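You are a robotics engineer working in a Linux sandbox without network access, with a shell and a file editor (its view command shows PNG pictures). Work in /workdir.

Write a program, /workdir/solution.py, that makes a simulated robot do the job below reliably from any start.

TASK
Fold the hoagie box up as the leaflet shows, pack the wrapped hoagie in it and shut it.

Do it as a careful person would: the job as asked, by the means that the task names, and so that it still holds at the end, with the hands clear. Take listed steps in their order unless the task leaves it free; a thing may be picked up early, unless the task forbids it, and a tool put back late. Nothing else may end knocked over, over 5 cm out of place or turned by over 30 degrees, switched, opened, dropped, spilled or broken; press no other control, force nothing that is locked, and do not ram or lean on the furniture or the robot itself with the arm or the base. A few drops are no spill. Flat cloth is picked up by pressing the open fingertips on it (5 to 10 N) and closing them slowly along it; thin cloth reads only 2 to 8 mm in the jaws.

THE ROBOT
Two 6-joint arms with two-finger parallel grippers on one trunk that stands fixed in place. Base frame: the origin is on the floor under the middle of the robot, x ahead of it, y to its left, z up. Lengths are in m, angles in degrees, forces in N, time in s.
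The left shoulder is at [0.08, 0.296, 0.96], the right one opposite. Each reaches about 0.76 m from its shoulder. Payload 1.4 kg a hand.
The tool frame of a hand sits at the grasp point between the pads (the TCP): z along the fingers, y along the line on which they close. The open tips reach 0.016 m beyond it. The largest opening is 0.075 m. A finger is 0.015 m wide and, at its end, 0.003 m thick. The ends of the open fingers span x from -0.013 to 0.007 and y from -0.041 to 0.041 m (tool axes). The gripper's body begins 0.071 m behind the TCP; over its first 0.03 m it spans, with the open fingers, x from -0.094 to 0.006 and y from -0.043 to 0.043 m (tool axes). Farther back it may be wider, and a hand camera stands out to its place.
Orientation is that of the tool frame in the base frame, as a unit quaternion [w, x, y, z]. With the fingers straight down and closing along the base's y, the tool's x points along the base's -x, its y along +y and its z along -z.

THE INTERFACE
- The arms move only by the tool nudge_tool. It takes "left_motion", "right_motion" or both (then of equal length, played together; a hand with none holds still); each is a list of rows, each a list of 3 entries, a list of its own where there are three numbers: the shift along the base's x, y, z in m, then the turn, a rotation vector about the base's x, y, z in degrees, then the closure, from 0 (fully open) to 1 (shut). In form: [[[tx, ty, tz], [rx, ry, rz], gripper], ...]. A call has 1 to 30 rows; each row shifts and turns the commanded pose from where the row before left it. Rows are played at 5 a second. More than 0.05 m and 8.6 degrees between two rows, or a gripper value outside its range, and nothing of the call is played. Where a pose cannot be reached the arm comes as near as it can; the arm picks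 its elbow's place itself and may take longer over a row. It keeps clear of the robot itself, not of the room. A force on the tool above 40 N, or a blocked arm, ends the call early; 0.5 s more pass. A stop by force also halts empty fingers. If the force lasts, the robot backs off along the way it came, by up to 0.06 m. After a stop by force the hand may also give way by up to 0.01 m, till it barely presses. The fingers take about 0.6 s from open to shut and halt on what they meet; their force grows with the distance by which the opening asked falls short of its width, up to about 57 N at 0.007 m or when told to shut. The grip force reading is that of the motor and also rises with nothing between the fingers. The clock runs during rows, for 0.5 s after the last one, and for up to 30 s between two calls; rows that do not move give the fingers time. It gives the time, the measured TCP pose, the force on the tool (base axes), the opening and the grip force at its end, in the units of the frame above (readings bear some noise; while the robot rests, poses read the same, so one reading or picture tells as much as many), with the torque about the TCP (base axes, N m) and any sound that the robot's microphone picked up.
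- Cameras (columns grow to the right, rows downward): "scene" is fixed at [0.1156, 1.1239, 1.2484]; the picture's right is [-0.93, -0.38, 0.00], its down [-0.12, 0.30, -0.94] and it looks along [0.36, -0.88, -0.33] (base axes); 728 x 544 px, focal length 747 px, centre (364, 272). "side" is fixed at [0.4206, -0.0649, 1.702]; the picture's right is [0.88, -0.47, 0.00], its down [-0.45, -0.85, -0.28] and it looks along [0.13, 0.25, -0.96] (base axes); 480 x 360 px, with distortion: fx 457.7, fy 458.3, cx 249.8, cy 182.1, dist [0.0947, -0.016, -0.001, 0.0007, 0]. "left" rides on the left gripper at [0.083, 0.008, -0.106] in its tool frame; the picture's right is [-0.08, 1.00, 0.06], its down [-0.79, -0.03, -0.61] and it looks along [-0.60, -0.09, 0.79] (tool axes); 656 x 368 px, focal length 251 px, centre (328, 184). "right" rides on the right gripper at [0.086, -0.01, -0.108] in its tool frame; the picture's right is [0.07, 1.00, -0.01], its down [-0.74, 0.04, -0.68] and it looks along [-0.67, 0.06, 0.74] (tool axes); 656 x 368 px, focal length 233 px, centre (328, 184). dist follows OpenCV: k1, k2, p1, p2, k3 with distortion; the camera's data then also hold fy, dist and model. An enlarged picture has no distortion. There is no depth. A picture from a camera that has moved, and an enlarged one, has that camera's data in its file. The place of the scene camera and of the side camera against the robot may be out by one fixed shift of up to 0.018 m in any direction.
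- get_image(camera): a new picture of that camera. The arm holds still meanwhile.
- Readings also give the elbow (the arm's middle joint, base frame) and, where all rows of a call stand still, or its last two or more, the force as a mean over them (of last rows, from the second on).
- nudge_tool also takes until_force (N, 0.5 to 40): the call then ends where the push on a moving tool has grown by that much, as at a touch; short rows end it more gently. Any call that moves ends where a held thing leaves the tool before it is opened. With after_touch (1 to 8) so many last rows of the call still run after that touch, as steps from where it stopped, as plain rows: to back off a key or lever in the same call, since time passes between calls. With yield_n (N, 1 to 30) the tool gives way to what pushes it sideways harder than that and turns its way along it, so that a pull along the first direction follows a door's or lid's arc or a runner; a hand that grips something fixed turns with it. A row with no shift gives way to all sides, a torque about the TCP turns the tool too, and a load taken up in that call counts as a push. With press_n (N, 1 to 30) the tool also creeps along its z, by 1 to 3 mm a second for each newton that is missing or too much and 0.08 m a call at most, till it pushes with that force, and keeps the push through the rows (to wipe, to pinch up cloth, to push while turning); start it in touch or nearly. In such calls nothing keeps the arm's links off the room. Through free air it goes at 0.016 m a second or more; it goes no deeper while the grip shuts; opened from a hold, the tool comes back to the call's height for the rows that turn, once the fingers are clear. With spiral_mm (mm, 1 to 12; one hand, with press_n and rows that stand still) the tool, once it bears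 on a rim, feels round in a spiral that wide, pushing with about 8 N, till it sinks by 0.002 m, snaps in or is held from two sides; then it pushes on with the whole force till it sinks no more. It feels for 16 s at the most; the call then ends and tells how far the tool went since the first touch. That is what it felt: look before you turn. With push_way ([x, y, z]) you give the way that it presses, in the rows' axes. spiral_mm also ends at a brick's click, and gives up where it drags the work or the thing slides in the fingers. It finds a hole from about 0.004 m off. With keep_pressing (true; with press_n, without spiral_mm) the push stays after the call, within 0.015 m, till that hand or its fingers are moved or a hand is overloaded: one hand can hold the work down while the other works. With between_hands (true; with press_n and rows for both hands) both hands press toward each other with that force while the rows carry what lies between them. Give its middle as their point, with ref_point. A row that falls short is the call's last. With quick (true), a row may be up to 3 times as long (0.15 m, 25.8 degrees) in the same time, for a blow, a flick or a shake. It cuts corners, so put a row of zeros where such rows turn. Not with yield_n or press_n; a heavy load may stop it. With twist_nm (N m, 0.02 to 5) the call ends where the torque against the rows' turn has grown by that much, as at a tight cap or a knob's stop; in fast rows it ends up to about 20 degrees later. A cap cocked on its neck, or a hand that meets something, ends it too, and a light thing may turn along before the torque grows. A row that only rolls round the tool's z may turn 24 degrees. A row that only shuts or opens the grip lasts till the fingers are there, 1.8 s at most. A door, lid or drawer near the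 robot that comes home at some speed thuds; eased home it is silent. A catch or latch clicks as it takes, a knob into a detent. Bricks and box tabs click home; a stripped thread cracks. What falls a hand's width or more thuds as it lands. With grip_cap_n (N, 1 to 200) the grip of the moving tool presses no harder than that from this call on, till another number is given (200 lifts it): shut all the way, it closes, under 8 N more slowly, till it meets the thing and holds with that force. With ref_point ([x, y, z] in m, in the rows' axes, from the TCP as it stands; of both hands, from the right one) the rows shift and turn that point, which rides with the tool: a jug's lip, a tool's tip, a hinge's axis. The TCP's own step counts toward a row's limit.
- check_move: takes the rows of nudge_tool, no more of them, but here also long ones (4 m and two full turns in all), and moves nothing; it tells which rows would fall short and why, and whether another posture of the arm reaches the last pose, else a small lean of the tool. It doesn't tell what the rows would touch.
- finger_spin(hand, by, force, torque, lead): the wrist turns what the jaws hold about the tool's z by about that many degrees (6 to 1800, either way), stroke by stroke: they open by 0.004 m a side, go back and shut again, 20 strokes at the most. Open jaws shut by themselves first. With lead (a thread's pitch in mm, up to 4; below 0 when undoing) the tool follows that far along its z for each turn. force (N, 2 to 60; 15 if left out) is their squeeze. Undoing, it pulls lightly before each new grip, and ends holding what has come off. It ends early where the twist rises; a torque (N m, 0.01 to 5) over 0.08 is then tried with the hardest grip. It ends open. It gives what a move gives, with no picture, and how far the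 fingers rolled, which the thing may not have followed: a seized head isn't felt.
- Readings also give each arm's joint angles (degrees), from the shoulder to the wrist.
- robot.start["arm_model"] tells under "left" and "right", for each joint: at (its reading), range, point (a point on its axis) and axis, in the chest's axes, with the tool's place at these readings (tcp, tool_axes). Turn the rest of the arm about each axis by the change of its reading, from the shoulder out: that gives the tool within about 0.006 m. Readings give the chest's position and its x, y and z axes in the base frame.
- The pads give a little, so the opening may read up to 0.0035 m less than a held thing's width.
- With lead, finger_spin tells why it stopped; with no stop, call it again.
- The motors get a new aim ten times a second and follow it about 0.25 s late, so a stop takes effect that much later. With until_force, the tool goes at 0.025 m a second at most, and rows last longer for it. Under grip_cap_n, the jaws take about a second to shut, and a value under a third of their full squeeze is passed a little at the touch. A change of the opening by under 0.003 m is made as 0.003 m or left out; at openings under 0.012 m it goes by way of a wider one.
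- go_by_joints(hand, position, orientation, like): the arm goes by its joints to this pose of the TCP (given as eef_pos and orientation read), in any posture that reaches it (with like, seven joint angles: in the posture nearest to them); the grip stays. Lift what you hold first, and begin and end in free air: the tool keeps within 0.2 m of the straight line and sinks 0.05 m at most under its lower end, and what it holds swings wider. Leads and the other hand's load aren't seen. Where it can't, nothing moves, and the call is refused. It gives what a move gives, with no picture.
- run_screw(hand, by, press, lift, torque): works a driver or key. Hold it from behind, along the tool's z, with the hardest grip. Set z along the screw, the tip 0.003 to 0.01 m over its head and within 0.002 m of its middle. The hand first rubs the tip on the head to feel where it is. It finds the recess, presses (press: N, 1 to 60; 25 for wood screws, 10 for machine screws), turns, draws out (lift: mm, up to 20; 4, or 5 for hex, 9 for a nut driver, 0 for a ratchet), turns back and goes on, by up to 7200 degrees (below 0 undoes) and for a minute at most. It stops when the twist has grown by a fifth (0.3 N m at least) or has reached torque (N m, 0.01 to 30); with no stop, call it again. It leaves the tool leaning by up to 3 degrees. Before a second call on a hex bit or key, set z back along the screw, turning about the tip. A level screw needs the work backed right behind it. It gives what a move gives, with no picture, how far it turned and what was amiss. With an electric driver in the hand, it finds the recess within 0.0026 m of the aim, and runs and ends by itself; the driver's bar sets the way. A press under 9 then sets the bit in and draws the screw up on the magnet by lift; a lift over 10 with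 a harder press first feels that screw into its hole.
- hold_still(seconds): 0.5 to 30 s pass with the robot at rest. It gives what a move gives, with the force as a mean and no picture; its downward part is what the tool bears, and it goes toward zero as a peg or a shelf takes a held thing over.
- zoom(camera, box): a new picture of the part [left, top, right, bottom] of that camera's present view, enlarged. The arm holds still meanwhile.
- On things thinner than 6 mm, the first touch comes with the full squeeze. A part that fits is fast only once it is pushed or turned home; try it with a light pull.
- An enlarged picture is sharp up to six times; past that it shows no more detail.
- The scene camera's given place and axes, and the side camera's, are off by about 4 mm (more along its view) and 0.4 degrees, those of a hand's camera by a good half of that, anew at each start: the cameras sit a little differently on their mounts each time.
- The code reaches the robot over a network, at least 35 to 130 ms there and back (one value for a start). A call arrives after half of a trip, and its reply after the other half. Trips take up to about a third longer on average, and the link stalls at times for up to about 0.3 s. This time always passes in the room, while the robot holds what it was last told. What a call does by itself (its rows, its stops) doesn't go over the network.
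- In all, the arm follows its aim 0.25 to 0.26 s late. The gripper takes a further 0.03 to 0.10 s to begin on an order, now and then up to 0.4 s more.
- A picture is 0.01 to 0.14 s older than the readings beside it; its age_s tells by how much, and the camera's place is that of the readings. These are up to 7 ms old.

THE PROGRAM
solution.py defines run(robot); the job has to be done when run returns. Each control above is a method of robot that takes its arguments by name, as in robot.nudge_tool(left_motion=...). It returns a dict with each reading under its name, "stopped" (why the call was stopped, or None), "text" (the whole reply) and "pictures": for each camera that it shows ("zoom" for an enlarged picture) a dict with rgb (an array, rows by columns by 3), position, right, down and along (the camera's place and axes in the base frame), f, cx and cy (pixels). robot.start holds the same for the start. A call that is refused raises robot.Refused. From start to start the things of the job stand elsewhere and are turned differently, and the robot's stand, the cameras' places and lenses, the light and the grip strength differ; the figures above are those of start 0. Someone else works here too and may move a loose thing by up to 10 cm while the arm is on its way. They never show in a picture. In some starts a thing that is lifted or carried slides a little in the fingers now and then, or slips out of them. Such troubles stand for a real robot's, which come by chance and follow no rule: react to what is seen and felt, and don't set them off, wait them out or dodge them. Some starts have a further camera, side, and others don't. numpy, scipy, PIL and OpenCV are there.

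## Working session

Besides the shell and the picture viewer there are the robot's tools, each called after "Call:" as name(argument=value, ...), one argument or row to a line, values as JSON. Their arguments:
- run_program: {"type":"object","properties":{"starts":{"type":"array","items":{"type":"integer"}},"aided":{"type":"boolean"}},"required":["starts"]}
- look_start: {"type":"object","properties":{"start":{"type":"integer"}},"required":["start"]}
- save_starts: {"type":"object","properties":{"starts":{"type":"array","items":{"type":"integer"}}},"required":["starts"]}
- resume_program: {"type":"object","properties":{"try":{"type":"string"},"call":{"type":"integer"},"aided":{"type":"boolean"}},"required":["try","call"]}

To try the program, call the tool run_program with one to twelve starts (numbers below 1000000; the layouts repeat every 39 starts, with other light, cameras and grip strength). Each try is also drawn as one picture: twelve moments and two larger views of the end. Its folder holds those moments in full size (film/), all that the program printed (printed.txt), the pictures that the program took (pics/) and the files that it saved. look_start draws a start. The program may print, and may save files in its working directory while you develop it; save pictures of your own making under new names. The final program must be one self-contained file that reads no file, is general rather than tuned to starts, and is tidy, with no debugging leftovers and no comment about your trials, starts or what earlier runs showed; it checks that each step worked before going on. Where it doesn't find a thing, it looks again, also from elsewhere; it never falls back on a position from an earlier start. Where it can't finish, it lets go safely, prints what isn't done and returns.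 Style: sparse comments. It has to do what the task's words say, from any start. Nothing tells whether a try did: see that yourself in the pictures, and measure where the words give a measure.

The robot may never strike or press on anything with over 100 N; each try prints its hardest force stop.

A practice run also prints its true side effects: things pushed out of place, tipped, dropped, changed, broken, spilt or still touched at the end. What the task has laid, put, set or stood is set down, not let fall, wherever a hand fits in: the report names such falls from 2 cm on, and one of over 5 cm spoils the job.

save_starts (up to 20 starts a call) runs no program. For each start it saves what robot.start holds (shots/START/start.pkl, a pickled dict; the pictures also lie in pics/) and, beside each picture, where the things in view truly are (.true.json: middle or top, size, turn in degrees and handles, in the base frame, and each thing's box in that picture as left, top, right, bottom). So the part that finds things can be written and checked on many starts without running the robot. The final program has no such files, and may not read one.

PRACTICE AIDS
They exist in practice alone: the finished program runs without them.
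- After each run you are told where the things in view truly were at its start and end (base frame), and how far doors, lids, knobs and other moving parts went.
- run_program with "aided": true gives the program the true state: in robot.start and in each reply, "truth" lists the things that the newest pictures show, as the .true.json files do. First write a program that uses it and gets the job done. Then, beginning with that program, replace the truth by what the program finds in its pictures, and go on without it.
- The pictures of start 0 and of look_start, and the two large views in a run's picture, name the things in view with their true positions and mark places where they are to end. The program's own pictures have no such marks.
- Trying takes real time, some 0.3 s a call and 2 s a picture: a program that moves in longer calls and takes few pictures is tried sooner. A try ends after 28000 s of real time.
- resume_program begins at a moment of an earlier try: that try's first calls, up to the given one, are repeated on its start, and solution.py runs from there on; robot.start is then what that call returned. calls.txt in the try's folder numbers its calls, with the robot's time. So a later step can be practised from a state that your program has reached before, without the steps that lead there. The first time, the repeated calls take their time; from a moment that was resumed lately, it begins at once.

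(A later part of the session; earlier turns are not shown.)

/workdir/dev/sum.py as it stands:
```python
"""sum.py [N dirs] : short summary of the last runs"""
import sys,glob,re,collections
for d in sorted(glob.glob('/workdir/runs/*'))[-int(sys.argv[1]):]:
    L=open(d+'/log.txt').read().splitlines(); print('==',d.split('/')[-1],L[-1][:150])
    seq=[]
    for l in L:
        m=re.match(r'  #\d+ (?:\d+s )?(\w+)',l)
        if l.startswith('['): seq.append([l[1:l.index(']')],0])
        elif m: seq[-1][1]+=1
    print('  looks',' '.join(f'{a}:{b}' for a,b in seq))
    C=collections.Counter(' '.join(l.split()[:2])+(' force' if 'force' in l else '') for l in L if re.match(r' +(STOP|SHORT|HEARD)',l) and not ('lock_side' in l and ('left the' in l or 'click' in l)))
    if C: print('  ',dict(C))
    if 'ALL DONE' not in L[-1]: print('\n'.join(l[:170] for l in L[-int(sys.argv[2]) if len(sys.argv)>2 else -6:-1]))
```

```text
truly, parts that move: hoagie box left front ear turns from 90 (shut) to 0 (open) degrees: -0 at the start, -0 to 151.2 on the way, 89.5 at the end; hoagie box left outer wall turns from 90 (shut) to 0 (open) degrees: -0 at the start, -4.8 to 90.1 on the way, 89.6 at the end; hoagie box front wall turns from 90 (shut) to 0 (open) degrees: -0 at the start, -7.8 to 106.6 on the way, 89.3 at the end; hoagie box left wall top turns from 90 (shut) to 0 (open) degrees: 0 at the start, -2.2 to 88.2 on the way, 80.5 at the end; hoagie box left inner wall turns from 90 (shut) to 0 (open) degrees: 0 at the start, 0 to 109.4 on the way, 98.8 at the end; hoagie box left back ear turns from 90 (shut) to 0 (open) degrees: 0 at the start, -77.5 to 143.2 on the way, 89.5 at the end; hoagie box back wall turns from 90 (shut) to 0 (open) degrees: -0 at the start, -0.4 to 160.8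 on the way, 91.1 at the end; hoagie box right front ear turns from 90 (shut) to 0 (open) degrees: -0 at the start, -0 to 148.5 on the way, 89.5 at the end

start 84: the program ran to its end; ended at 722 s after 528 calls; force stops 0; side effects: none; picture: runs/093_start84/film.png
truly, at the start (base frame, m): hoagie box middle [0.473, 0.012, 0.733], turned -97.0 degrees; wrapped hoagie middle [0.642, -0.208, 0.754], turned -35.0 degrees; hoagie box inside top [0.477, 0.011, 0.735], turned -97.0 degrees; hoagie box left front ear middle [0.409, 0.156, 0.733], turned to -0.0 degrees (shut 90.0, open 0.0); hoagie box right front ear middle [0.376, -0.113, 0.733], turned to -0.0 degrees (shut 90.0, open 0.0); hoagie box front wall middle [0.391, 0.022, 0.733], turned to -0.0 degrees (shut 90.0, open 0.0); hoagie box right wall top middle [0.451, -0.167, 0.733], turned to 0.0 degrees (shut 90.0, open 0.0); hoagie box right inner wall middle [0.447, -0.2, 0.733], turned to 0.0 degrees (shut 90.0, open 0.0); hoagie box right outer wall middle [0.455, -0.134, 0.733], turned to 0.0 degrees (shut 90.0, open 0.0); hoagie box left outer wall middle [0.492, 0.157, 0.733], turned to -0.0 degrees (shut 90.0, open 0.0); hoagie box left wall top middle [0.496, 0.191, 0.733], turned to 0.0 degrees (shut 90.0, open 0.0); hoagie box left inner wall middle [0.5, 0.224, 0.733], turned to 0.0 degrees (shut 90.0, open 0.0); hoagie box right back ear middle [0.538, -0.133, 0.733], turned to 0.0 degrees (shut 90.0, open 0.0); hoagie box left back ear middle [0.571, 0.136, 0.733], turned to 0.0 degrees (shut 90.0, open 0.0); hoagie box back wall middle [0.556, 0.002, 0.733], turned to -0.0 degrees (shut 90.0, open 0.0); hoagie box right lid wing middle [0.621, -0.134, 0.733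], turned to 0.0 degrees (shut 90.0, open 0.0)
truly, at the end (base frame, m): hoagie box middle [0.389, 0.005, 0.733], turned -85.0 degrees; wrapped hoagie middle [0.393, 0.003, 0.758], turned 92.0 degrees; hoagie box inside top [0.393, 0.005, 0.735], turned -85.0 degrees; hoagie box right wall top middle [0.399, -0.108, 0.795], turned to 79.0 degrees (shut 90.0, open 0.0); hoagie box left wall top middle [0.38, 0.117, 0.795], turned to 81.5 degrees (shut 90.0, open 0.0); hoagie box right outer wall middle [0.399, -0.111, 0.764], turned to 89.6 degrees (shut 90.0, open 0.0); hoagie box right front ear middle [0.369, -0.11, 0.763], turned to 89.5 degrees (shut 90.0, open 0.0); hoagie box left outer wall middle [0.38, 0.12, 0.764], turned to 89.6 degrees (shut 90.0, open 0.0); hoagie box left front ear middle [0.35, 0.115, 0.763], turned to 89.5 degrees (shut 90.0, open 0.0); hoagie box right inner wall middle [0.398, -0.104, 0.766], turned to 100.2 degrees (shut 90.0, open 0.0); hoagie box right lid wing middle [0.399, -0.097, 0.77], turned to 95.6 degrees (shut 90.0, open 0.0); hoagie box left inner wall middle [0.38, 0.113, 0.766], turned to 97.8 degrees (shut 90.0, open 0.0); hoagie box left lid wing middle [0.382, 0.106, 0.77], turned to 97.6 degrees (shut 90.0, open 0.0); hoagie box right back ear middle [0.427, -0.105, 0.762], turned to 89.5 degrees (shut 90.0, open 0.0); hoagie box left back ear middle [0.409, 0.119, 0.762], turned to 89.5 degrees (shut 90.0, open 0.0); hoagie box lid middle [0.39, 0.005, 0.792], turned to 91.5 degrees (shut 90.0, open 0.0)
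truly, parts that move: hoagie box left front ear turns from 90 (shut) to 0 (open) degrees: -0 at the start, -0 to 150.1 on the way, 89.5 at the end; hoagie box right front ear turns from 90 (shut) to 0 (open) degrees: -0 at the start, -0 to 149.2 on the way, 89.5 at the end; hoagie box front wall turns from 90 (shut) to 0 (open) degrees: -0 at the start, -7.2 to 108 on the way, 89.3 at the end; hoagie box right wall top turns from 90 (shut) to 0 (open) degrees: 0 at the start, -0.2 to 90.5 on the way, 79 at the end; hoagie box right inner wall turns from 90 (shut) to 0 (open) degrees: 0 at the start, 0 to 109.9 on the way, 100.2 at the end; hoagie box right outer wall turns from 90 (shut) to 0 (open) degrees: 0 at the start, -5.2 to 90.3 on the way, 89.6 at the end; hoagie box left outer wall turns from 90 (shut) to 0 (open) degrees: -0 at the start, -6.1 to 90.3 on the way, 89.6 at the end; hoagie box left wall top turns from 90 (shut) to 0 (open) degrees: 0 at the start, -2.9 to 87.5 on the way, 81.5 at the end

start 85: the program ran to its end; ended at 734 s after 545 calls; force stops 0; side effects: none; picture: runs/093_start85/film.png
truly, at the start (base frame, m): hoagie box middle [0.407, 0.092, 0.744], turned -76.0 degrees; wrapped hoagie middle [0.566, -0.234, 0.765], turned 12.0 degrees; hoagie box inside top [0.41, 0.093, 0.745], turned -76.0 degrees; hoagie box right front ear middle [0.359, -0.059, 0.744], turned to -0.0 degrees (shut 90.0, open 0.0); hoagie box left front ear middle [0.295, 0.205, 0.744], turned to -0.0 degrees (shut 90.0, open 0.0); hoagie box front wall middle [0.326, 0.073, 0.744], turned to -0.0 degrees (shut 90.0, open 0.0); hoagie box left outer wall middle [0.372, 0.234, 0.744], turned to -0.0 degrees (shut 90.0, open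 0.0); hoagie box right outer wall middle [0.441, -0.05, 0.744], turned to 0.0 degrees (shut 90.0, open 0.0); hoagie box right wall top middle [0.449, -0.083, 0.744], turned to 0.0 degrees (shut 90.0, open 0.0); hoagie box left wall top middle [0.364, 0.267, 0.744], turned to 0.0 degrees (shut 90.0, open 0.0); hoagie box right inner wall middle [0.457, -0.116, 0.744], turned to 0.0 degrees (shut 90.0, open 0.0); hoagie box left inner wall middle [0.356, 0.3, 0.744], turned to 0.0 degrees (shut 90.0, open 0.0); hoagie box left back ear middle [0.454, 0.243, 0.744], turned to 0.0 degrees (shut 90.0, open 0.0); hoagie box back wall middle [0.487, 0.112, 0.744], turned to -0.0 degrees (shut 90.0, open 0.0); hoagie box right back ear middle [0.518, -0.021, 0.744], turned to 0.0 degrees (shut 90.0, open 0.0); hoagie box left lid wing middle [0.537, 0.254, 0.744], turned to 0.0 degrees (shut 90.0, open 0.0)
truly, at the end (base frame, m): hoagie box middle [0.391, 0.012, 0.744], turned -87.0 degrees; wrapped hoagie middle [0.39, 0.012, 0.768], turned 90.0 degrees; hoagie box inside top [0.395, 0.012, 0.745], turned -87.0 degrees; hoagie box right wall top middle [0.396, -0.101, 0.806], turned to 80.3 degrees (shut 90.0, open 0.0); hoagie box left wall top middle [0.386, 0.124, 0.806], turned to 80.1 degrees (shut 90.0, open 0.0); hoagie box right outer wall middle [0.396, -0.104, 0.775], turned to 89.6 degrees (shut 90.0, open 0.0); hoagie box right front ear middle [0.366, -0.102, 0.773], turned to 89.5 degrees (shut 90.0, open 0.0); hoagie box left outer wall middle [0.385, 0.128, 0.775], turned to 89.6 degrees (shut 90.0, open 0.0); hoagie box left front ear middle [0.356, 0.123, 0.773], turned to 89.5 degrees (shut 90.0, open 0.0); hoagie box right inner wall middle [0.396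, -0.097, 0.776], turned to 98.9 degrees (shut 90.0, open 0.0); hoagie box left inner wall middle [0.386, 0.12, 0.776], turned to 99.1 degrees (shut 90.0, open 0.0); hoagie box right lid wing middle [0.397, -0.091, 0.78], turned to 95.3 degrees (shut 90.0, open 0.0); hoagie box left lid wing middle [0.387, 0.114, 0.78], turned to 95.7 degrees (shut 90.0, open 0.0); hoagie box right back ear middle [0.425, -0.099, 0.773], turned to 89.5 degrees (shut 90.0, open 0.0); hoagie box left back ear middle [0.414, 0.125, 0.773], turned to 89.5 degrees (shut 90.0, open 0.0); hoagie box lid middle [0.391, 0.012, 0.803], turned to 91.5 degrees (shut 90.0, open 0.0)
truly, parts that move: hoagie box right front ear turns from 90 (shut) to 0 (open) degrees: -0 at the start, -0 to 146.5 on the way, 89.5 at the end; hoagie box left front ear turns from 90 (shut) to 0 (open) degrees: -0 at the start, -0 to 148.7 on the way, 89.5 at the end; hoagie box front wall turns from 90 (shut) to 0 (open) degrees: -0 at the start, -6.3 to 107.6 on the way, 89.3 at the end; hoagie box left outer wall turns from 90 (shut) to 0 (open) degrees: -0 at the start, -5.7 to 90 on the way, 89.6 at the end; hoagie box right outer wall turns from 90 (shut) to 0 (open) degrees: 0 at the start, -4.7 to 90.4 on the way, 89.6 at the end; hoagie box right wall top turns from 90 (shut) to 0 (open) degrees: 0 at the start, -0.4 to 95.6 on the way, 80.3 at the end; hoagie box left wall top turns from 90 (shut) to 0 (open) degrees: 0 at the start, -0.8 to 97.4 on the way, 80.1 at the end; hoagie box right inner wall turns from 90 (shut) to 0 (open) degrees: 0 at the start, 0 to 109.7 on the way, 98.9 at the end

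start 87: the program ran to its end; ended at 775 s after 584 calls; force stops 1, the hardest at 40 N; side effects: none; picture: runs/093_start87/film.png
truly, at the start (base frame, m): hoagie box middle [0.408, 0.237, 0.737], turned -105.0 degrees; wrapped hoagie middle [0.598, 0.008, 0.758], turned -7.0 degrees; hoagie box inside top [0.411, 0.236, 0.738], turned -105.0 degrees; hoagie box front wall middle [0.328, 0.259, 0.737], turned to -0.0 degrees (shut 90.0, open 0.0); hoagie box right front ear middle [0.293, 0.128, 0.737], turned to -0.0 degrees (shut 90.0, open 0.0); hoagie box left front ear middle [0.365, 0.39, 0.737], turned to -0.0 degrees (shut 90.0, open 0.0); hoagie box right outer wall middle [0.369, 0.096, 0.737], turned to 0.0 degrees (shut 90.0, open 0.0); hoagie box back wall middle [0.488, 0.216, 0.737], turned to -0.0 degrees (shut 90.0, open 0.0); hoagie box left outer wall middle [0.446, 0.379, 0.737], turned to -0.0 degrees (shut 90.0, open 0.0); hoagie box right wall top middle [0.36, 0.063, 0.737], turned to 0.0 degrees (shut 90.0, open 0.0); hoagie box left wall top middle [0.455, 0.411, 0.737], turned to 0.0 degrees (shut 90.0, open 0.0); hoagie box right back ear middle [0.451, 0.085, 0.737], turned to 0.0 degrees (shut 90.0, open 0.0); hoagie box right inner wall middle [0.351, 0.031, 0.737], turned to 0.0 degrees (shut 90.0, open 0.0); hoagie box left back ear middle [0.522, 0.347, 0.737], turned to 0.0 degrees (shut 90.0, open 0.0); hoagie box left inner wall middle [0.464, 0.444, 0.737], turned to 0.0 degrees (shut 90.0, open 0.0); hoagie box lid middle [0.566, 0.194, 0.737], turned to -0.0 degrees (shut 90.0, open 0.0)
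truly, at the end (base frame, m): hoagie box middle [0.384, 0.024, 0.737], turned -93.0 degrees; wrapped hoagie middle [0.381, 0.025, 0.759], turned 85.0 degrees; hoagie box inside top [0.388, 0.024, 0.738], turned -93.0 degrees; hoagie box right wall top middle [0.379, -0.089, 0.798], turned to 80.5 degrees (shut 90.0, open 0.0); hoagie box left wall top middle [0.389, 0.137, 0.798], turned to 80.3 degrees (shut 90.0, open 0.0); hoagie box right outer wall middle [0.379, -0.092, 0.767], turned to 89.6 degrees (shut 90.0, open 0.0); hoagie box right front ear middle [0.35, -0.087, 0.766], turned to 89.5 degrees (shut 90.0, open 0.0); hoagie box right inner wall middle [0.38, -0.085, 0.769], turned to 98.8 degrees (shut 90.0, open 0.0); hoagie box right lid wing middle [0.381, -0.078, 0.773], turned to 96.3 degrees (shut 90.0, open 0.0); hoagie box left outer wall middle [0.39, 0.14, 0.767], turned to 89.6 degrees (shut 90.0, open 0.0); hoagie box left front ear middle [0.36, 0.138, 0.766], turned to 89.5 degrees (shut 90.0, open 0.0); hoagie box left inner wall middle [0.389, 0.133, 0.769], turned to 98.9 degrees (shut 90.0, open 0.0); hoagie box left lid wing middle [0.39, 0.124, 0.773], turned to 100.2 degrees (shut 90.0, open 0.0); hoagie box right back ear middle [0.408, -0.09, 0.765], turned to 89.5 degrees (shut 90.0, open 0.0); hoagie box left back ear middle [0.418, 0.135, 0.765], turned to 89.5 degrees (shut 90.0, open 0.0); hoagie box lid middle [0.385, 0.024, 0.795], turned to 91.5 degrees (shut 90.0, open 0.0)
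truly, parts that move: hoagie box front wall turns from 90 (shut) to 0 (open) degrees: -0 at the start, -8 to 108.3 on the way, 89.3 at the end; hoagie box right front ear turns from 90 (shut) to 0 (open) degrees: -0 at the start, -0 to 155.3 on the way, 89.5 at the end; hoagie box left front ear turns from 90 (shut) to 0 (open) degrees: -0 at the start, -0 to 148.3 on the way, 89.5 at the end; hoagie box right outer wall turns from 90 (shut) to 0 (open) degrees: 0 at the start, -2.4 to 90 on the way, 89.6 at the end; hoagie box back wall turns from 90 (shut) to 0 (open) degrees: -0 at the start, -0.5 to 160.7 on the way, 91.1 at the end; hoagie box left outer wall turns from 90 (shut) to 0 (open) degrees: -0 at the start, -7.6 to 90.4 on the way, 89.6 at the end; hoagie box right wall top turns from 90 (shut) to 0 (open) degrees: 0 at the start, -2.1 to 98 on the way, 80.5 at the end; hoagie box left wall top turns from 90 (shut) to 0 (open) degrees: 0 at the start, -1.4 to 97.8 on the way, 80.3 at the end

start 88: the program ran to its end; ended at 720 s after 554 calls; force stops 0; side effects: none; picture: runs/093_start88/film.png
truly, at the start (base frame, m): hoagie box middle [0.439, 0.093, 0.732], turned -92.0 degrees; wrapped hoagie middle [0.616, -0.139, 0.753], turned -10.0 degrees; hoagie box inside top [0.443, 0.093, 0.733], turned -92.0 degrees; hoagie box front wall middle [0.357, 0.096, 0.732], turned to -0.0 degrees (shut 90.0, open 0.0); hoagie box left front ear middle [0.362, 0.231, 0.732], turned to -0.0 degrees (shut 90.0, open 0.0); hoagie box left outer wall middle [0.444, 0.239, 0.732], turned to -0.0 degrees (shut 90.0, open 0.0); hoagie box left wall top middle [0.445, 0.273, 0.732], turned to 0.0 degrees (shut 90.0, open 0.0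); hoagie box right front ear middle [0.353, -0.04, 0.732], turned to -0.0 degrees (shut 90.0, open 0.0); hoagie box left inner wall middle [0.446, 0.307, 0.732], turned to 0.0 degrees (shut 90.0, open 0.0); hoagie box back wall middle [0.522, 0.09, 0.732], turned to -0.0 degrees (shut 90.0, open 0.0); hoagie box left back ear middle [0.525, 0.226, 0.732], turned to 0.0 degrees (shut 90.0, open 0.0); hoagie box right outer wall middle [0.435, -0.053, 0.732], turned to 0.0 degrees (shut 90.0, open 0.0); hoagie box right wall top middle [0.433, -0.087, 0.732], turned to 0.0 degrees (shut 90.0, open 0.0); hoagie box right back ear middle [0.516, -0.045, 0.732], turned to 0.0 degrees (shut 90.0, open 0.0); hoagie box right inner wall middle [0.432, -0.12, 0.732], turned to 0.0 degrees (shut 90.0, open 0.0); hoagie box lid middle [0.604, 0.088, 0.732], turned to -0.0 degrees (shut 90.0, open 0.0)
truly, at the end (base frame, m): hoagie box middle [0.398, 0.003, 0.732], turned -90.0 degrees; wrapped hoagie middle [0.4, -0.002, 0.756], turned 88.0 degrees; hoagie box inside top [0.402, 0.003, 0.733], turned -90.0 degrees; hoagie box right wall top middle [0.397, -0.109, 0.793], turned to 80.4 degrees (shut 90.0, open 0.0); hoagie box left wall top middle [0.399, 0.116, 0.793], turned to 80.4 degrees (shut 90.0, open 0.0); hoagie box right outer wall middle [0.397, -0.113, 0.762], turned to 89.6 degrees (shut 90.0, open 0.0); hoagie box right front ear middle [0.367, -0.109, 0.761], turned to 89.5 degrees (shut 90.0, open 0.0); hoagie box left outer wall middle [0.399, 0.119, 0.762], turned to 89.6 degrees (shut 90.0, open 0.0); hoagie box left front ear middle [0.369, 0.116, 0.761], turned to 89.5 degrees (shut 90.0, open 0.0); hoagie box right inner wall middle [0.397, -0.106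, 0.764], turned to 98.9 degrees (shut 90.0, open 0.0); hoagie box right lid wing middle [0.398, -0.1, 0.768], turned to 92.4 degrees (shut 90.0, open 0.0); hoagie box left inner wall middle [0.399, 0.112, 0.764], turned to 98.8 degrees (shut 90.0, open 0.0); hoagie box left lid wing middle [0.4, 0.105, 0.768], turned to 98.6 degrees (shut 90.0, open 0.0); hoagie box right back ear middle [0.426, -0.11, 0.76], turned to 89.5 degrees (shut 90.0, open 0.0); hoagie box left back ear middle [0.428, 0.116, 0.76], turned to 89.5 degrees (shut 90.0, open 0.0); hoagie box lid middle [0.398, 0.003, 0.79], turned to 91.5 degrees (shut 90.0, open 0.0)
truly, parts that move: hoagie box front wall turns from 90 (shut) to 0 (open) degrees: -0 at the start, -6.2 to 107.2 on the way, 89.3 at the end; hoagie box left front ear turns from 90 (shut) to 0 (open) degrees: -0 at the start, -0 to 151.2 on the way, 89.5 at the end; hoagie box left outer wall turns from 90 (shut) to 0 (open) degrees: -0 at the start, -5.6 to 90.2 on the way, 89.6 at the end; hoagie box left wall top turns from 90 (shut) to 0 (open) degrees: 0 at the start, -2.6 to 88.3 on the way, 80.4 at the end; hoagie box right front ear turns from 90 (shut) to 0 (open) degrees: -0 at the start, -0 to 150.4 on the way, 89.5 at the end; hoagie box left inner wall turns from 90 (shut) to 0 (open) degrees: 0 at the start, 0 to 109.7 on the way, 98.8 at the end; hoagie box back wall turns from 90 (shut) to 0 (open) degrees: -0 at the start, -0.5 to 160.7 on the way, 91.1 at the end; hoagie box left back ear turns from 90 (shut) to 0 (open) degrees: 0 at the start, -77 to 146.3 on the way, 89.5 at the end

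start 89: the program ran to its end; ended at 784 s after 607 calls; force stops 0; side effects: hoagie box flap is still touched; hoagie box right dust is still touched; picture: runs/093_start89/film.png
truly, at the start (base frame, m): hoagie box middle [0.4, 0.027, 0.732], turned -113.0 degrees; wrapped hoagie middle [0.602, -0.233, 0.753], turned -24.0 degrees; hoagie box inside top [0.404, 0.025, 0.734], turned -113.0 degrees; hoagie box front wall middle [0.324, 0.059, 0.732], turned to -0.0 degrees (shut 90.0, open 0.0); hoagie box left front ear middle [0.377, 0.183, 0.732], turned to -0.0 degrees (shut 90.0, open 0.0); hoagie box left outer wall middle [0.457, 0.162, 0.732], turned to -0.0 degrees (shut 90.0, open 0.0); hoagie box right front ear middle [0.272, -0.066, 0.732], turned to -0.0 degrees (shut 90.0, open 0.0); hoagie box left wall top middle [0.47, 0.193, 0.732], turned to 0.0 degrees (shut 90.0, open 0.0); hoagie box right inner wall middle [0.317, -0.17, 0.732], turned to 0.0 degrees (shut 90.0, open 0.0); hoagie box back wall middle [0.477, -0.006, 0.732], turned to -0.0 degrees (shut 90.0, open 0.0); hoagie box right wall top middle [0.33, -0.139, 0.732], turned to 0.0 degrees (shut 90.0, open 0.0); hoagie box right outer wall middle [0.343, -0.108, 0.732], turned to 0.0 degrees (shut 90.0, open 0.0); hoagie box left back ear middle [0.528, 0.12, 0.732], turned to 0.0 degrees (shut 90.0, open 0.0); hoagie box left inner wall middle [0.483, 0.224, 0.732], turned to 0.0 degrees (shut 90.0, open 0.0); hoagie box right back ear middle [0.422, -0.13, 0.732], turned to 0.0 degrees (shut 90.0, open 0.0); hoagie box right lid wing middle [0.502, -0.154, 0.732], turned to 0.0 degrees (shut 90.0, open 0.0)
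truly, at the end (base frame, m): hoagie box middle [0.241, 0.02, 0.708], turned -90.0 degrees; wrapped hoagie middle [0.207, 0.026, 0.713], turned 90.0 degrees; hoagie box left lid wing middle [0.199, 0.128, 0.808], turned to 95.6 degrees (shut 90.0, open 0.0); hoagie box left back ear middle [0.248, 0.134, 0.743], turned to 89.5 degrees (shut 90.0, open 0.0); hoagie box left wall top middle [0.204, 0.135, 0.751], turned to 80.9 degrees (shut 90.0, open 0.0); hoagie box left outer wall middle [0.223, 0.137, 0.726], turned to 89.6 degrees (shut 90.0, open 0.0); hoagie box left inner wall middle [0.222, 0.13, 0.727], turned to 98.4 degrees (shut 90.0, open 0.0); hoagie box lid middle [0.216, 0.026, 0.828], turned to 5.5 degrees (shut 90.0, open 0.0); hoagie box back wall middle [0.266, 0.023, 0.764], turned to 88.0 degrees (shut 90.0, open 0.0); hoagie box left front ear middle [0.2, 0.132, 0.707], turned to 89.5 degrees (shut 90.0, open 0.0); hoagie box right back ear middle [0.248, -0.09, 0.756], turned to 89.5 degrees (shut 90.0, open 0.0); hoagie box tuck flap middle [0.173, 0.027, 0.842], turned to 115.7 degrees (shut 90.0, open 0.0); hoagie box right lid wing middle [0.199, -0.077, 0.82], turned to 95.1 degrees (shut 90.0, open 0.0); hoagie box right outer wall middle [0.223, -0.095, 0.739], turned to 89.6 degrees (shut 90.0, open 0.0); hoagie box right inner wall middle [0.222, -0.088, 0.74], turned to 97.9 degrees (shut 90.0, open 0.0); hoagie box right wall top middle [0.204, -0.09, 0.764], turned to 81.4 degrees (shut 90.0, open 0.0)
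truly, parts that move: hoagie box front wall turns from 90 (shut) to 0 (open) degrees: -0 at the start, -6.4 to 107.6 on the way, 89.7 at the end; hoagie box left front ear turns from 90 (shut) to 0 (open) degrees: -0 at the start, -0 to 148.1 on the way, 89.5 at the end; hoagie box left outer wall turns from 90 (shut) to 0 (open) degrees: -0 at the start, -8.5 to 90.2 on the way, 89.6 at the end; hoagie box right front ear turns from 90 (shut) to 0 (open) degrees: -0 at the start, -0 to 149.5 on the way, 89.5 at the end; hoagie box left wall top turns from 90 (shut) to 0 (open) degrees: 0 at the start, -3.7 to 98 on the way, 80.9 at the end; hoagie box right inner wall turns from 90 (shut) to 0 (open) degrees: 0 at the start, 0 to 108.7 on the way, 97.9 at the end; hoagie box back wall turns from 90 (shut) to 0 (open) degrees: -0 at the start, -0.4 to 160.4 on the way, 88 at the end; hoagie box right wall top turns from 90 (shut) to 0 (open) degrees: 0 at the start, -2.5 to 97.4 on the way, 81.4 at the end

start 91: the program ran to its end; ended at 691 s after 538 calls; force stops 0; side effects: box hoagie broken; picture: runs/093_start91/film.png
truly, at the start (base frame, m): hoagie box middle [0.394, 0.208, 0.744], turned -96.0 degrees; wrapped hoagie middle [0.634, -0.041, 0.765], turned 8.0 degrees; hoagie box inside top [0.398, 0.207, 0.745], turned -96.0 degrees; hoagie box front wall middle [0.312, 0.216, 0.744], turned to -0.0 degrees (shut 90.0, open 0.0); hoagie box left front ear middle [0.326, 0.35, 0.744], turned to -0.0 degrees (shut 90.0, open 0.0); hoagie box left outer wall middle [0.409, 0.353, 0.744], turned to -0.0 degrees (shut 90.0, open 0.0); hoagie box left wall top middle [0.412, 0.387, 0.744], turned to 0.0 degrees (shut 90.0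, open 0.0); hoagie box right front ear middle [0.3, 0.081, 0.744], turned to -0.0 degrees (shut 90.0, open 0.0); hoagie box back wall middle [0.477, 0.2, 0.744], turned to -0.0 degrees (shut 90.0, open 0.0); hoagie box left inner wall middle [0.415, 0.42, 0.744], turned to 0.0 degrees (shut 90.0, open 0.0); hoagie box left back ear middle [0.489, 0.335, 0.744], turned to 0.0 degrees (shut 90.0, open 0.0); hoagie box right outer wall middle [0.38, 0.062, 0.744], turned to 0.0 degrees (shut 90.0, open 0.0); hoagie box right wall top middle [0.377, 0.028, 0.744], turned to 0.0 degrees (shut 90.0, open 0.0); hoagie box right back ear middle [0.463, 0.065, 0.744], turned to 0.0 degrees (shut 90.0, open 0.0); hoagie box lid middle [0.558, 0.192, 0.744], turned to -0.0 degrees (shut 90.0, open 0.0); hoagie box right inner wall middle [0.374, -0.005, 0.744], turned to 0.0 degrees (shut 90.0, open 0.0)
truly, at the end (base frame, m): hoagie box middle [0.383, 0.014, 0.744], turned -86.0 degrees; wrapped hoagie middle [0.382, 0.008, 0.768], turned 93.0 degrees; hoagie box inside top [0.387, 0.015, 0.745], turned -86.0 degrees; hoagie box right wall top middle [0.391, -0.098, 0.806], turned to 80.5 degrees (shut 90.0, open 0.0); hoagie box left wall top middle [0.376, 0.127, 0.806], turned to 80.8 degrees (shut 90.0, open 0.0); hoagie box left outer wall middle [0.376, 0.13, 0.775], turned to 89.6 degrees (shut 90.0, open 0.0); hoagie box right outer wall middle [0.391, -0.101, 0.775], turned to 89.6 degrees (shut 90.0, open 0.0); hoagie box left front ear middle [0.346, 0.125, 0.773], turned to 89.5 degrees (shut 90.0, open 0.0); hoagie box right front ear middle [0.361, -0.1, 0.773], turned to 89.5 degrees (shut 90.0, open 0.0); hoagie box left inner wall middle [0.376, 0.123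, 0.776], turned to 98.5 degrees (shut 90.0, open 0.0); hoagie box right inner wall middle [0.391, -0.094, 0.776], turned to 98.7 degrees (shut 90.0, open 0.0); hoagie box left lid wing middle [0.378, 0.117, 0.78], turned to 94.8 degrees (shut 90.0, open 0.0); hoagie box right lid wing middle [0.391, -0.087, 0.78], turned to 96.1 degrees (shut 90.0, open 0.0); hoagie box left back ear middle [0.405, 0.129, 0.773], turned to 89.5 degrees (shut 90.0, open 0.0); hoagie box right back ear middle [0.42, -0.096, 0.773], turned to 89.5 degrees (shut 90.0, open 0.0); hoagie box lid middle [0.384, 0.014, 0.803], turned to 91.5 degrees (shut 90.0, open 0.0)
truly, parts that move: hoagie box front wall turns from 90 (shut) to 0 (open) degrees: -0 at the start, -7.3 to 108.3 on the way, 89.3 at the end; hoagie box left front ear turns from 90 (shut) to 0 (open) degrees: -0 at the start, -0 to 149.1 on the way, 89.5 at the end; hoagie box left outer wall turns from 90 (shut) to 0 (open) degrees: -0 at the start, -6.7 to 90.3 on the way, 89.6 at the end; hoagie box left wall top turns from 90 (shut) to 0 (open) degrees: 0 at the start, -0.3 to 87.1 on the way, 80.8 at the end; hoagie box right front ear turns from 90 (shut) to 0 (open) degrees: -0 at the start, -0 to 148.1 on the way, 89.5 at the end; hoagie box back wall turns from 90 (shut) to 0 (open) degrees: -0 at the start, -0.4 to 160.8 on the way, 91.1 at the end; hoagie box left inner wall turns from 90 (shut) to 0 (open) degrees: 0 at the start, 0 to 109.6 on the way, 98.5 at the end; hoagie box left back ear turns from 90 (shut) to 0 (open) degrees: 0 at the start, -77.6 to 141.6 on the way, 89.5 at the end

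start 92: the program ran to its end; ended at 996 s after 753 calls; force stops 0; side effects: none; picture: runs/093_start92/film.png
truly, at the start (base frame, m): hoagie box middle [0.399, 0.145, 0.746], turned -78.0 degrees; wrapped hoagie middle [0.574, -0.094, 0.767], turned 10.0 degrees; hoagie box inside top [0.403, 0.146, 0.747], turned -78.0 degrees; hoagie box left front ear middle [0.292, 0.261, 0.746], turned to -0.0 degrees (shut 90.0, open 0.0); hoagie box left outer wall middle [0.369, 0.289, 0.746], turned to -0.0 degrees (shut 90.0, open 0.0); hoagie box left wall top middle [0.362, 0.322, 0.746], turned to 0.0 degrees (shut 90.0, open 0.0); hoagie box front wall middle [0.318, 0.129, 0.746], turned to -0.0 degrees (shut 90.0, open 0.0); hoagie box left inner wall middle [0.356, 0.355, 0.746], turned to 0.0 degrees (shut 90.0, open 0.0); hoagie box left back ear middle [0.451, 0.295, 0.746], turned to 0.0 degrees (shut 90.0, open 0.0); hoagie box back wall middle [0.48, 0.162, 0.746], turned to -0.0 degrees (shut 90.0, open 0.0); hoagie box left lid wing middle [0.534, 0.303, 0.746], turned to 0.0 degrees (shut 90.0, open 0.0); hoagie box right front ear middle [0.347, -0.004, 0.746], turned to -0.0 degrees (shut 90.0, open 0.0); hoagie box lid middle [0.56, 0.179, 0.746], turned to -0.0 degrees (shut 90.0, open 0.0); hoagie box right outer wall middle [0.429, 0.002, 0.746], turned to 0.0 degrees (shut 90.0, open 0.0); hoagie box right back ear middle [0.506, 0.029, 0.746], turned to 0.0 degrees (shut 90.0, open 0.0); hoagie box right wall top middle [0.436, -0.031, 0.746], turned to 0.0 degrees (shut 90.0, open 0.0)
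truly, at the end (base frame, m): hoagie box middle [0.349, -0.002, 0.746], turned -76.0 degrees; wrapped hoagie middle [0.361, 0.0, 0.77], turned 102.0 degrees; hoagie box inside top [0.353, -0.002, 0.747], turned -76.0 degrees; hoagie box left wall top middle [0.322, 0.107, 0.808], turned to 80.2 degrees (shut 90.0, open 0.0); hoagie box right wall top middle [0.376, -0.112, 0.808], turned to 80.3 degrees (shut 90.0, open 0.0); hoagie box left outer wall middle [0.321, 0.11, 0.777], turned to 89.6 degrees (shut 90.0, open 0.0); hoagie box left inner wall middle [0.323, 0.103, 0.778], turned to 99.0 degrees (shut 90.0, open 0.0); hoagie box left back ear middle [0.35, 0.114, 0.775], turned to 89.5 degrees (shut 90.0, open 0.0); hoagie box left lid wing middle [0.325, 0.097, 0.783], turned to 95.5 degrees (shut 90.0, open 0.0); hoagie box left front ear middle [0.293, 0.1, 0.775], turned to 89.5 degrees (shut 90.0, open 0.0); hoagie box right outer wall middle [0.377, -0.115, 0.777], turned to 89.6 degrees (shut 90.0, open 0.0); hoagie box right inner wall middle [0.375, -0.108, 0.778], turned to 99.0 degrees (shut 90.0, open 0.0); hoagie box right back ear middle [0.404, -0.105, 0.775], turned to 89.5 degrees (shut 90.0, open 0.0); hoagie box right lid wing middle [0.375, -0.101, 0.782], turned to 95.7 degrees (shut 90.0, open 0.0); hoagie box right front ear middle [0.347, -0.119, 0.775], turned to 89.5 degrees (shut 90.0, open 0.0); hoagie box lid middle [0.349, -0.002, 0.805], turned to 91.5 degrees (shut 90.0, open 0.0)
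truly, parts that move: hoagie box left front ear turns from 90 (shut) to 0 (open) degrees: -0 at the start, -0 to 150.2 on the way, 89.5 at the end; hoagie box left outer wall turns from 90 (shut) to 0 (open) degrees: -0 at the start, -7.4 to 90.2 on the way, 89.6 at the end; hoagie box left wall top turns from 90 (shut) to 0 (open) degrees: 0 at the start, -2.1 to 87.1 on the way, 80.2 at the end; hoagie box front wall turns from 90 (shut) to 0 (open) degrees: -0 at the start, -6 to 107.2 on the way, 89.3 at the end; hoagie box left inner wall turns from 90 (shut) to 0 (open) degrees: 0 at the start, 0 to 109.4 on the way, 99 at the end; hoagie box left back ear turns from 90 (shut) to 0 (open) degrees: 0 at the start, -66.3 to 142.9 on the way, 89.5 at the end; hoagie box back wall turns from 90 (shut) to 0 (open) degrees: -0 at the start, -0.4 to 157.4 on the way, 91.2 at the end; hoagie box left lid wing turns from 90 (shut) to 0 (open) degrees: 0 at the start, -12.8 to 164.5 on the way, 95.5 at the end

start 94: the program ran to its end; ended at 706 s after 536 calls; force stops 0; side effects: none; picture: runs/093_start94/film.png
truly, at the start (base frame, m): hoagie box middle [0.368, 0.145, 0.738], turned -83.0 degrees; wrapped hoagie middle [0.571, -0.091, 0.759], turned -8.0 degrees; hoagie box inside top [0.372, 0.146, 0.74], turned -83.0 degrees; hoagie box left outer wall middle [0.35, 0.291, 0.738], turned to -0.0 degrees (shut 90.0, open 0.0); hoagie box back wall middle [0.451, 0.156, 0.738], turned to -0.0 degrees (shut 90.0, open 0.0); hoagie box left back ear middle [0.432, 0.29, 0.738], turned to 0.0 degrees (shut 90.0, open 0.0); hoagie box front wall middle [0.286, 0.135, 0.738], turned to -0.0 degrees (shut 90.0, open 0.0); hoagie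 box left front ear middle [0.27, 0.27, 0.738], turned to -0.0 degrees (shut 90.0, open 0.0); hoagie box left wall top middle [0.346, 0.324, 0.738], turned to 0.0 degrees (shut 90.0, open 0.0); hoagie box left inner wall middle [0.342, 0.357, 0.738], turned to 0.0 degrees (shut 90.0, open 0.0); hoagie box lid middle [0.532, 0.166, 0.738], turned to -0.0 degrees (shut 90.0, open 0.0); hoagie box left lid wing middle [0.516, 0.292, 0.738], turned to 0.0 degrees (shut 90.0, open 0.0); hoagie box right outer wall middle [0.387, 0.0, 0.738], turned to 0.0 degrees (shut 90.0, open 0.0); hoagie box right back ear middle [0.466, 0.021, 0.738], turned to 0.0 degrees (shut 90.0, open 0.0); hoagie box right front ear middle [0.304, 0.001, 0.738], turned to -0.0 degrees (shut 90.0, open 0.0); hoagie box tuck flap middle [0.609, 0.176, 0.738], turned to -0.0 degrees (shut 90.0, open 0.0)
truly, at the end (base frame, m): hoagie box middle [0.313, 0.08, 0.738], turned -88.0 degrees; wrapped hoagie middle [0.326, 0.088, 0.763], turned 93.0 degrees; hoagie box inside top [0.317, 0.08, 0.74], turned -88.0 degrees; hoagie box left lid wing middle [0.325, 0.184, 0.841], turned to 94.4 degrees (shut 90.0, open 0.0); hoagie box left wall top middle [0.309, 0.193, 0.8], turned to 77.3 degrees (shut 90.0, open 0.0); hoagie box right lid wing middle [0.333, -0.021, 0.841], turned to 96.2 degrees (shut 90.0, open 0.0); hoagie box left back ear middle [0.338, 0.194, 0.768], turned to 89.5 degrees (shut 90.0, open 0.0); hoagie box right wall top middle [0.317, -0.032, 0.8], turned to 79.9 degrees (shut 90.0, open 0.0); hoagie box left outer wall middle [0.308, 0.196, 0.769], turned to 89.7 degrees (shut 90.0, open 0.0); hoagie box left inner wall middle [0.309, 0.189, 0.771], turned to 101.8 degrees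 (shut 90.0, open 0.0); hoagie box right back ear middle [0.347, -0.031, 0.768], turned to 89.5 degrees (shut 90.0, open 0.0); hoagie box left front ear middle [0.279, 0.192, 0.768], turned to 89.5 degrees (shut 90.0, open 0.0); hoagie box right outer wall middle [0.317, -0.036, 0.769], turned to 89.6 degrees (shut 90.0, open 0.0); hoagie box right inner wall middle [0.317, -0.029, 0.771], turned to 99.3 degrees (shut 90.0, open 0.0); hoagie box right front ear middle [0.287, -0.033, 0.768], turned to 89.5 degrees (shut 90.0, open 0.0); hoagie box lid middle [0.35, 0.082, 0.848], turned to 19.9 degrees (shut 90.0, open 0.0)
truly, parts that move: hoagie box left outer wall turns from 90 (shut) to 0 (open) degrees: -0 at the start, -7.8 to 90.4 on the way, 89.7 at the end; hoagie box back wall turns from 90 (shut) to 0 (open) degrees: -0 at the start, -0.4 to 158.4 on the way, 89.1 at the end; hoagie box left back ear turns from 90 (shut) to 0 (open) degrees: 0 at the start, -69.8 to 146.1 on the way, 89.5 at the end; hoagie box front wall turns from 90 (shut) to 0 (open) degrees: -0 at the start, -6.5 to 107.7 on the way, 89 at the end; hoagie box left front ear turns from 90 (shut) to 0 (open) degrees: -0 at the start, -0 to 146.3 on the way, 89.5 at the end; hoagie box left wall top turns from 90 (shut) to 0 (open) degrees: 0 at the start, -0.6 to 87.1 on the way, 77.3 at the end; hoagie box left inner wall turns from 90 (shut) to 0 (open) degrees: 0 at the start, 0 to 110.3 on the way, 101.8 at the end; hoagie box lid turns from 90 (shut) to 0 (open) degrees: -0 at the start, -28.5 to 41.9 on the way, 19.9 at the end

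start 95: the program ran to its end; ended at 716 s after 546 calls; force stops 0; side effects: none; picture: runs/093_start95/film.png
truly, at the start (base frame, m): hoagie box middle [0.452, 0.068, 0.746], turned -99.0 degrees; wrapped hoagie middle [0.529, -0.231, 0.767], turned -20.0 degrees; hoagie box inside top [0.456, 0.067, 0.747], turned -99.0 degrees; hoagie box front wall middle [0.37, 0.082, 0.746], turned to -0.0 degrees (shut 90.0, open 0.0); hoagie box left front ear middle [0.394, 0.215, 0.746], turned to -0.0 degrees (shut 90.0, open 0.0); hoagie box right front ear middle [0.35, -0.052, 0.746], turned to -0.0 degrees (shut 90.0, open 0.0); hoagie box left outer wall middle [0.476, 0.213, 0.746], turned to -0.0 degrees (shut 90.0, open 0.0); hoagie box left wall top middle [0.481, 0.246, 0.746], turned to 0.0 degrees (shut 90.0, open 0.0); hoagie box left inner wall middle [0.487, 0.279, 0.746], turned to 0.0 degrees (shut 90.0, open 0.0); hoagie box right outer wall middle [0.428, -0.076, 0.746], turned to 0.0 degrees (shut 90.0, open 0.0); hoagie box back wall middle [0.534, 0.055, 0.746], turned to -0.0 degrees (shut 90.0, open 0.0); hoagie box left back ear middle [0.555, 0.189, 0.746], turned to 0.0 degrees (shut 90.0, open 0.0); hoagie box right wall top middle [0.423, -0.11, 0.746], turned to 0.0 degrees (shut 90.0, open 0.0); hoagie box right back ear middle [0.511, -0.079, 0.746], turned to 0.0 degrees (shut 90.0, open 0.0); hoagie box right inner wall middle [0.417, -0.143, 0.746], turned to 0.0 degrees (shut 90.0, open 0.0); hoagie box lid middle [0.614, 0.041, 0.746], turned to -0.0 degrees (shut 90.0, open 0.0)
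truly, at the end (base frame, m): hoagie box middle [0.369, 0.009, 0.746], turned -80.0 degrees; wrapped hoagie middle [0.372, 0.007, 0.77], turned 96.0 degrees; hoagie box inside top [0.373, 0.01, 0.747], turned -80.0 degrees; hoagie box right wall top middle [0.388, -0.102, 0.808], turned to 80.1 degrees (shut 90.0, open 0.0); hoagie box left wall top middle [0.35, 0.12, 0.808], turned to 80.2 degrees (shut 90.0, open 0.0); hoagie box right outer wall middle [0.388, -0.105, 0.777], turned to 89.6 degrees (shut 90.0, open 0.0); hoagie box left outer wall middle [0.349, 0.124, 0.777], turned to 89.6 degrees (shut 90.0, open 0.0); hoagie box right inner wall middle [0.387, -0.098, 0.778], turned to 99.1 degrees (shut 90.0, open 0.0); hoagie box right front ear middle [0.358, -0.107, 0.775], turned to 89.5 degrees (shut 90.0, open 0.0); hoagie box right lid wing middle [0.387, -0.091, 0.782], turned to 95.4 degrees (shut 90.0, open 0.0); hoagie box left inner wall middle [0.351, 0.117, 0.778], turned to 99.0 degrees (shut 90.0, open 0.0); hoagie box left front ear middle [0.321, 0.115, 0.775], turned to 89.5 degrees (shut 90.0, open 0.0); hoagie box left lid wing middle [0.353, 0.111, 0.782], turned to 95.0 degrees (shut 90.0, open 0.0); hoagie box right back ear middle [0.416, -0.097, 0.775], turned to 89.5 degrees (shut 90.0, open 0.0); hoagie box left back ear middle [0.378, 0.125, 0.775], turned to 89.5 degrees (shut 90.0, open 0.0); hoagie box lid middle [0.369, 0.009, 0.805], turned to 91.4 degrees (shut 90.0, open 0.0)
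truly, parts that move: hoagie box front wall turns from 90 (shut) to 0 (open) degrees: -0 at the start, -6.7 to 108.2 on the way, 89.3 at the end; hoagie box left front ear turns from 90 (shut) to 0 (open) degrees: -0 at the start, -0 to 148.9 on the way, 89.5 at the end; hoagie box right front ear turns from 90 (shut) to 0 (open) degrees: -0 at the start, -0 to 149.6 on the way, 89.5 at the end; hoagie box left outer wall turns from 90 (shut) to 0 (open) degrees: -0 at the start, -3.4 to 90 on the way, 89.6 at the end; hoagie box left wall top turns from 90 (shut) to 0 (open) degrees: 0 at the start, -1.4 to 87.5 on the way, 80.2 at the end; hoagie box left inner wall turns from 90 (shut) to 0 (open) degrees: 0 at the start, 0 to 109.9 on the way, 99 at the end; hoagie box right outer wall turns from 90 (shut) to 0 (open) degrees: 0 at the start, -3.9 to 90.1 on the way, 89.6 at the end; hoagie box back wall turns from 90 (shut) to 0 (open) degrees: -0 at the start, -0.4 to 160.6 on the way, 91.2 at the end
```

```bash
cd /workdir && python dev/sum.py 12 2 | cut -c1-200; for r in 89 94 92; do echo "== $r"; sed -n '/^\[11\]/,$p' runs/093_start$r/log.txt | cut -c1-130 | sed 's/look_at_lid:[0-9]*//'; done
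```

```text
== 093_start79 ALL DONE 679s
  looks 0:1 1:3 2:7 3:3 4:4 5:5 6:1 7:3 8:4 9:3 10:6 11:1 12:1 13:5
   {'STOP tuck_in:798': 1}
== 093_start81 ALL DONE 753s
  looks 0:1 1:3 2:8 3:3 4:4 5:5 6:1 7:4 8:5 9:3 10:11 11:1 12:1 13:5
   {'STOP lift_in:609': 1, 'STOP tuck_in:798': 1}
== 093_start83 ALL DONE 671s
  looks 0:1 1:1 2:7 3:3 4:4 5:5 6:1 7:4 8:4 9:5 10:6 11:1 12:1 13:5
   {'STOP tuck_in:798': 1}
== 093_start84 ALL DONE 722s
  looks 0:1 1:1 2:7 3:3 4:4 5:6 6:1 7:4 8:5 9:4 10:7 11:1 12:1 13:5
== 093_start85 ALL DONE 734s
  looks 0:1 1:3 2:7 3:3 4:4 5:6 6:1 7:4 8:4 9:4 10:6 11:1 12:1 13:5
   {'STOP tuck_in:798': 1}
== 093_start87 ALL DONE 775s
  looks 0:1 1:3 2:7 3:3 4:4 5:5 6:1 7:3 8:4 9:4 10:13 11:1 12:1 13:5
   {'STOP take_hoagie:104 force': 1}
== 093_start88 ALL DONE 720s
  looks 0:1 1:3 2:8 3:3 4:4 5:5 6:1 7:3 8:5 9:3 10:7 11:1 12:1 13:5
   {'STOP tuck_in:798': 1}
== 093_start89 FAILED [13] the box was lost from sight 784s
  looks 0:1 1:3 2:8 3:3 4:4 5:5 6:1 7:4 8:5 9:4 10:8 11:1 12:1 13:10
   {'STOP tuck_in:798': 2, 'STOP push_lid_down:812': 1, 'SHORT shut_lid:832': 1}
  #77 784s perform:878 T=116 ERR x+35 y-22 z+24 roll+4 pit+37 yaw+10 L+66
== 093_start91 ALL DONE 691s
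  looks 0:1 1:3 2:7 3:3 4:4 5:5 6:1 7:3 8:5 9:7 10:5 11:1 12:1 13:5
== 093_start92 ALL DONE 996s
  looks 0:1 1:3 2:7 3:3 4:4 5:6 6:1 7:4 8:5 9:4 10:7 11:1 12:1 13:21
   {'STOP tuck_in:797': 1, 'STOP tuck_in:798': 1}
== 093_start94 ALL DONE 706s
  looks 0:1 1:3 2:7 3:3 4:4 5:6 6:1 7:3 8:4 9:4 10:7 11:1 12:1 13:5
   {'SHORT take_blank:205': 1, 'STOP tuck_in:798': 2, 'SHORT shut_lid:832': 1}
== 093_start95 ALL DONE 716s
  looks 0:1 1:3 2:7 3:3 4:4 5:5 6:1 7:3 8:5 9:3 10:6 11:1 12:1 13:5
   {'STOP tuck_in:798': 1}
== 89
[11] folding the wings
  #66 610s fold_wings:705 x=383 L=-12 lw=97 rw=97
[12] folding the tuck flap
  #67 635s fold_tuck:729 x=380 T=48
[13] shutting the lid
  #68 649s  L=22 T=97
  #69 656s  L=18 T=123 ERR T-5
    STOP tuck_in:798 stopped in row 1 (right hand): the held thing left the tool; the commanded 
  #70 670s  x=358 y=-1 yaw=5 L=48 T=142 ERR T-35
  #71 681s  x=349 y=-22 yaw=10 L=24 T=85 L?
  #72 699s  y=-9 T=90
  #73 706s  x=325 y=-4 L=11 T=128 ERR L+26 T+9
    STOP tuck_in:798 stopped in row 3 (right hand): the held thing left the tool; the commanded 
  #74 718s  x=289 yaw=14 L=38 T=142 ERR y+4 L+23 T-23
    STOP push_lid_down:812 stopped in row 23 (right hand): the arm was blocked (arm near the robot's b
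    RAISE push_lid_down:812 stopped in row 23 (right hand): the arm was blocked (arm near the robo
  #75 740s perform:878 x=268 L=20 T=119 ERR x+3 y-3 yaw-2 L+52
    SHORT shut_lid:832 left  6 (row 6: the arm would meet the robot's body; short by 0.018 m and 4.0 degrees)
    RAISE  the box was lost from sight
  #76 762s  x=236 y=13 z=-24 roll=-4 pit=-36 yaw=2 L=5 T=89 ERR x+35 y-22 z+24 roll+4 pit+37 yaw+10 L+66 T+29
    RAISE perform:878 the box was lost from sight
  #77 784s perform:878 T=116 ERR x+35 y-22 z+24 roll+4 pit+37 yaw+10 L+66
FAILED [13] the box was lost from sight 784s
== 94
[11] folding the wings
  #61 580s fold_wings:705 lw=98 rw=96
[12] folding the tuck flap
  #62 603s fold_tuck:729 T=48
[13] shutting the lid
  #63 617s  x=386 yaw=8 L=19 T=109
  #64 624s  x=382 L=1 T=122 lw=94
    STOP tuck_in:798 stopped in row 2 (right hand): the held thing left the tool; the commanded 
    STOP tuck_in:798 stopped in row 1 (right hand): the held thing left the tool; the commanded 
  #65 642s  x=355 y=-1 L=42 T=141 ERR L+32 T-10
  #66 674s  x=327 y=-47 yaw=19 L=22 T=84 ERR L+66
    SHORT shut_lid:832 left  4 (row 4: the arm would meet the robot's body; short by 0.009 m and 3.0 degrees)
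  #67 699s  x=312 y=81 yaw=2 ERR y-14 B+4 L+66
ALL DONE 706s
== 92
[11] folding the wings
  #63 591s fold_wings:705 yaw=2 lw=96 rw=97
[12] folding the tuck flap
  #64 615s fold_tuck:729 T=49
[13] shutting the lid
  #65 630s  x=387 yaw=7 L=16 T=115 ERR T-5
  #66 638s  x=376 L=-2 T=72 ERR y-3
  #67 647s  L=2 T=68 L?
  #69 675s   L?
  #71 704s   L?
  #72 722s  x=373
  #73 732s   L?
    RAISE tuck_in:804 the tuck flap did not go in behind the front wall
  #76 768s  L=5 L?
  #78 796s   L?
  #80 824s   L?
  #81 842s  L=15 T=101
  #82 848s  x=366 L=2
  #83 859s  L=45 T=107
  #84 870s  x=358 yaw=10 B=92 L=24 T=68 L?
    RAISE tuck_in:804 the tuck flap did not go in behind the front wall
  #86 896s   ERR y-3
  #87 906s   L?
  #88 924s  L=33 T=99
  #89 930s  L=37 T=120 ERR T-5
    STOP tuck_in:797 stopped in row 1 (right hand): the held thing left the tool; the commanded 
    STOP tuck_in:798 stopped in row 3 (right hand): the held thing left the tool; the commanded 
  #90 941s  x=354 y=6 L=69 T=124 ERR T-15 rw-7
  #91 968s  x=346 y=3 yaw=14 L=91 T=89 ERR L-9 T+17 rw-7
  #92 991s   ERR L-5 rw-8
ALL DONE 996s
```

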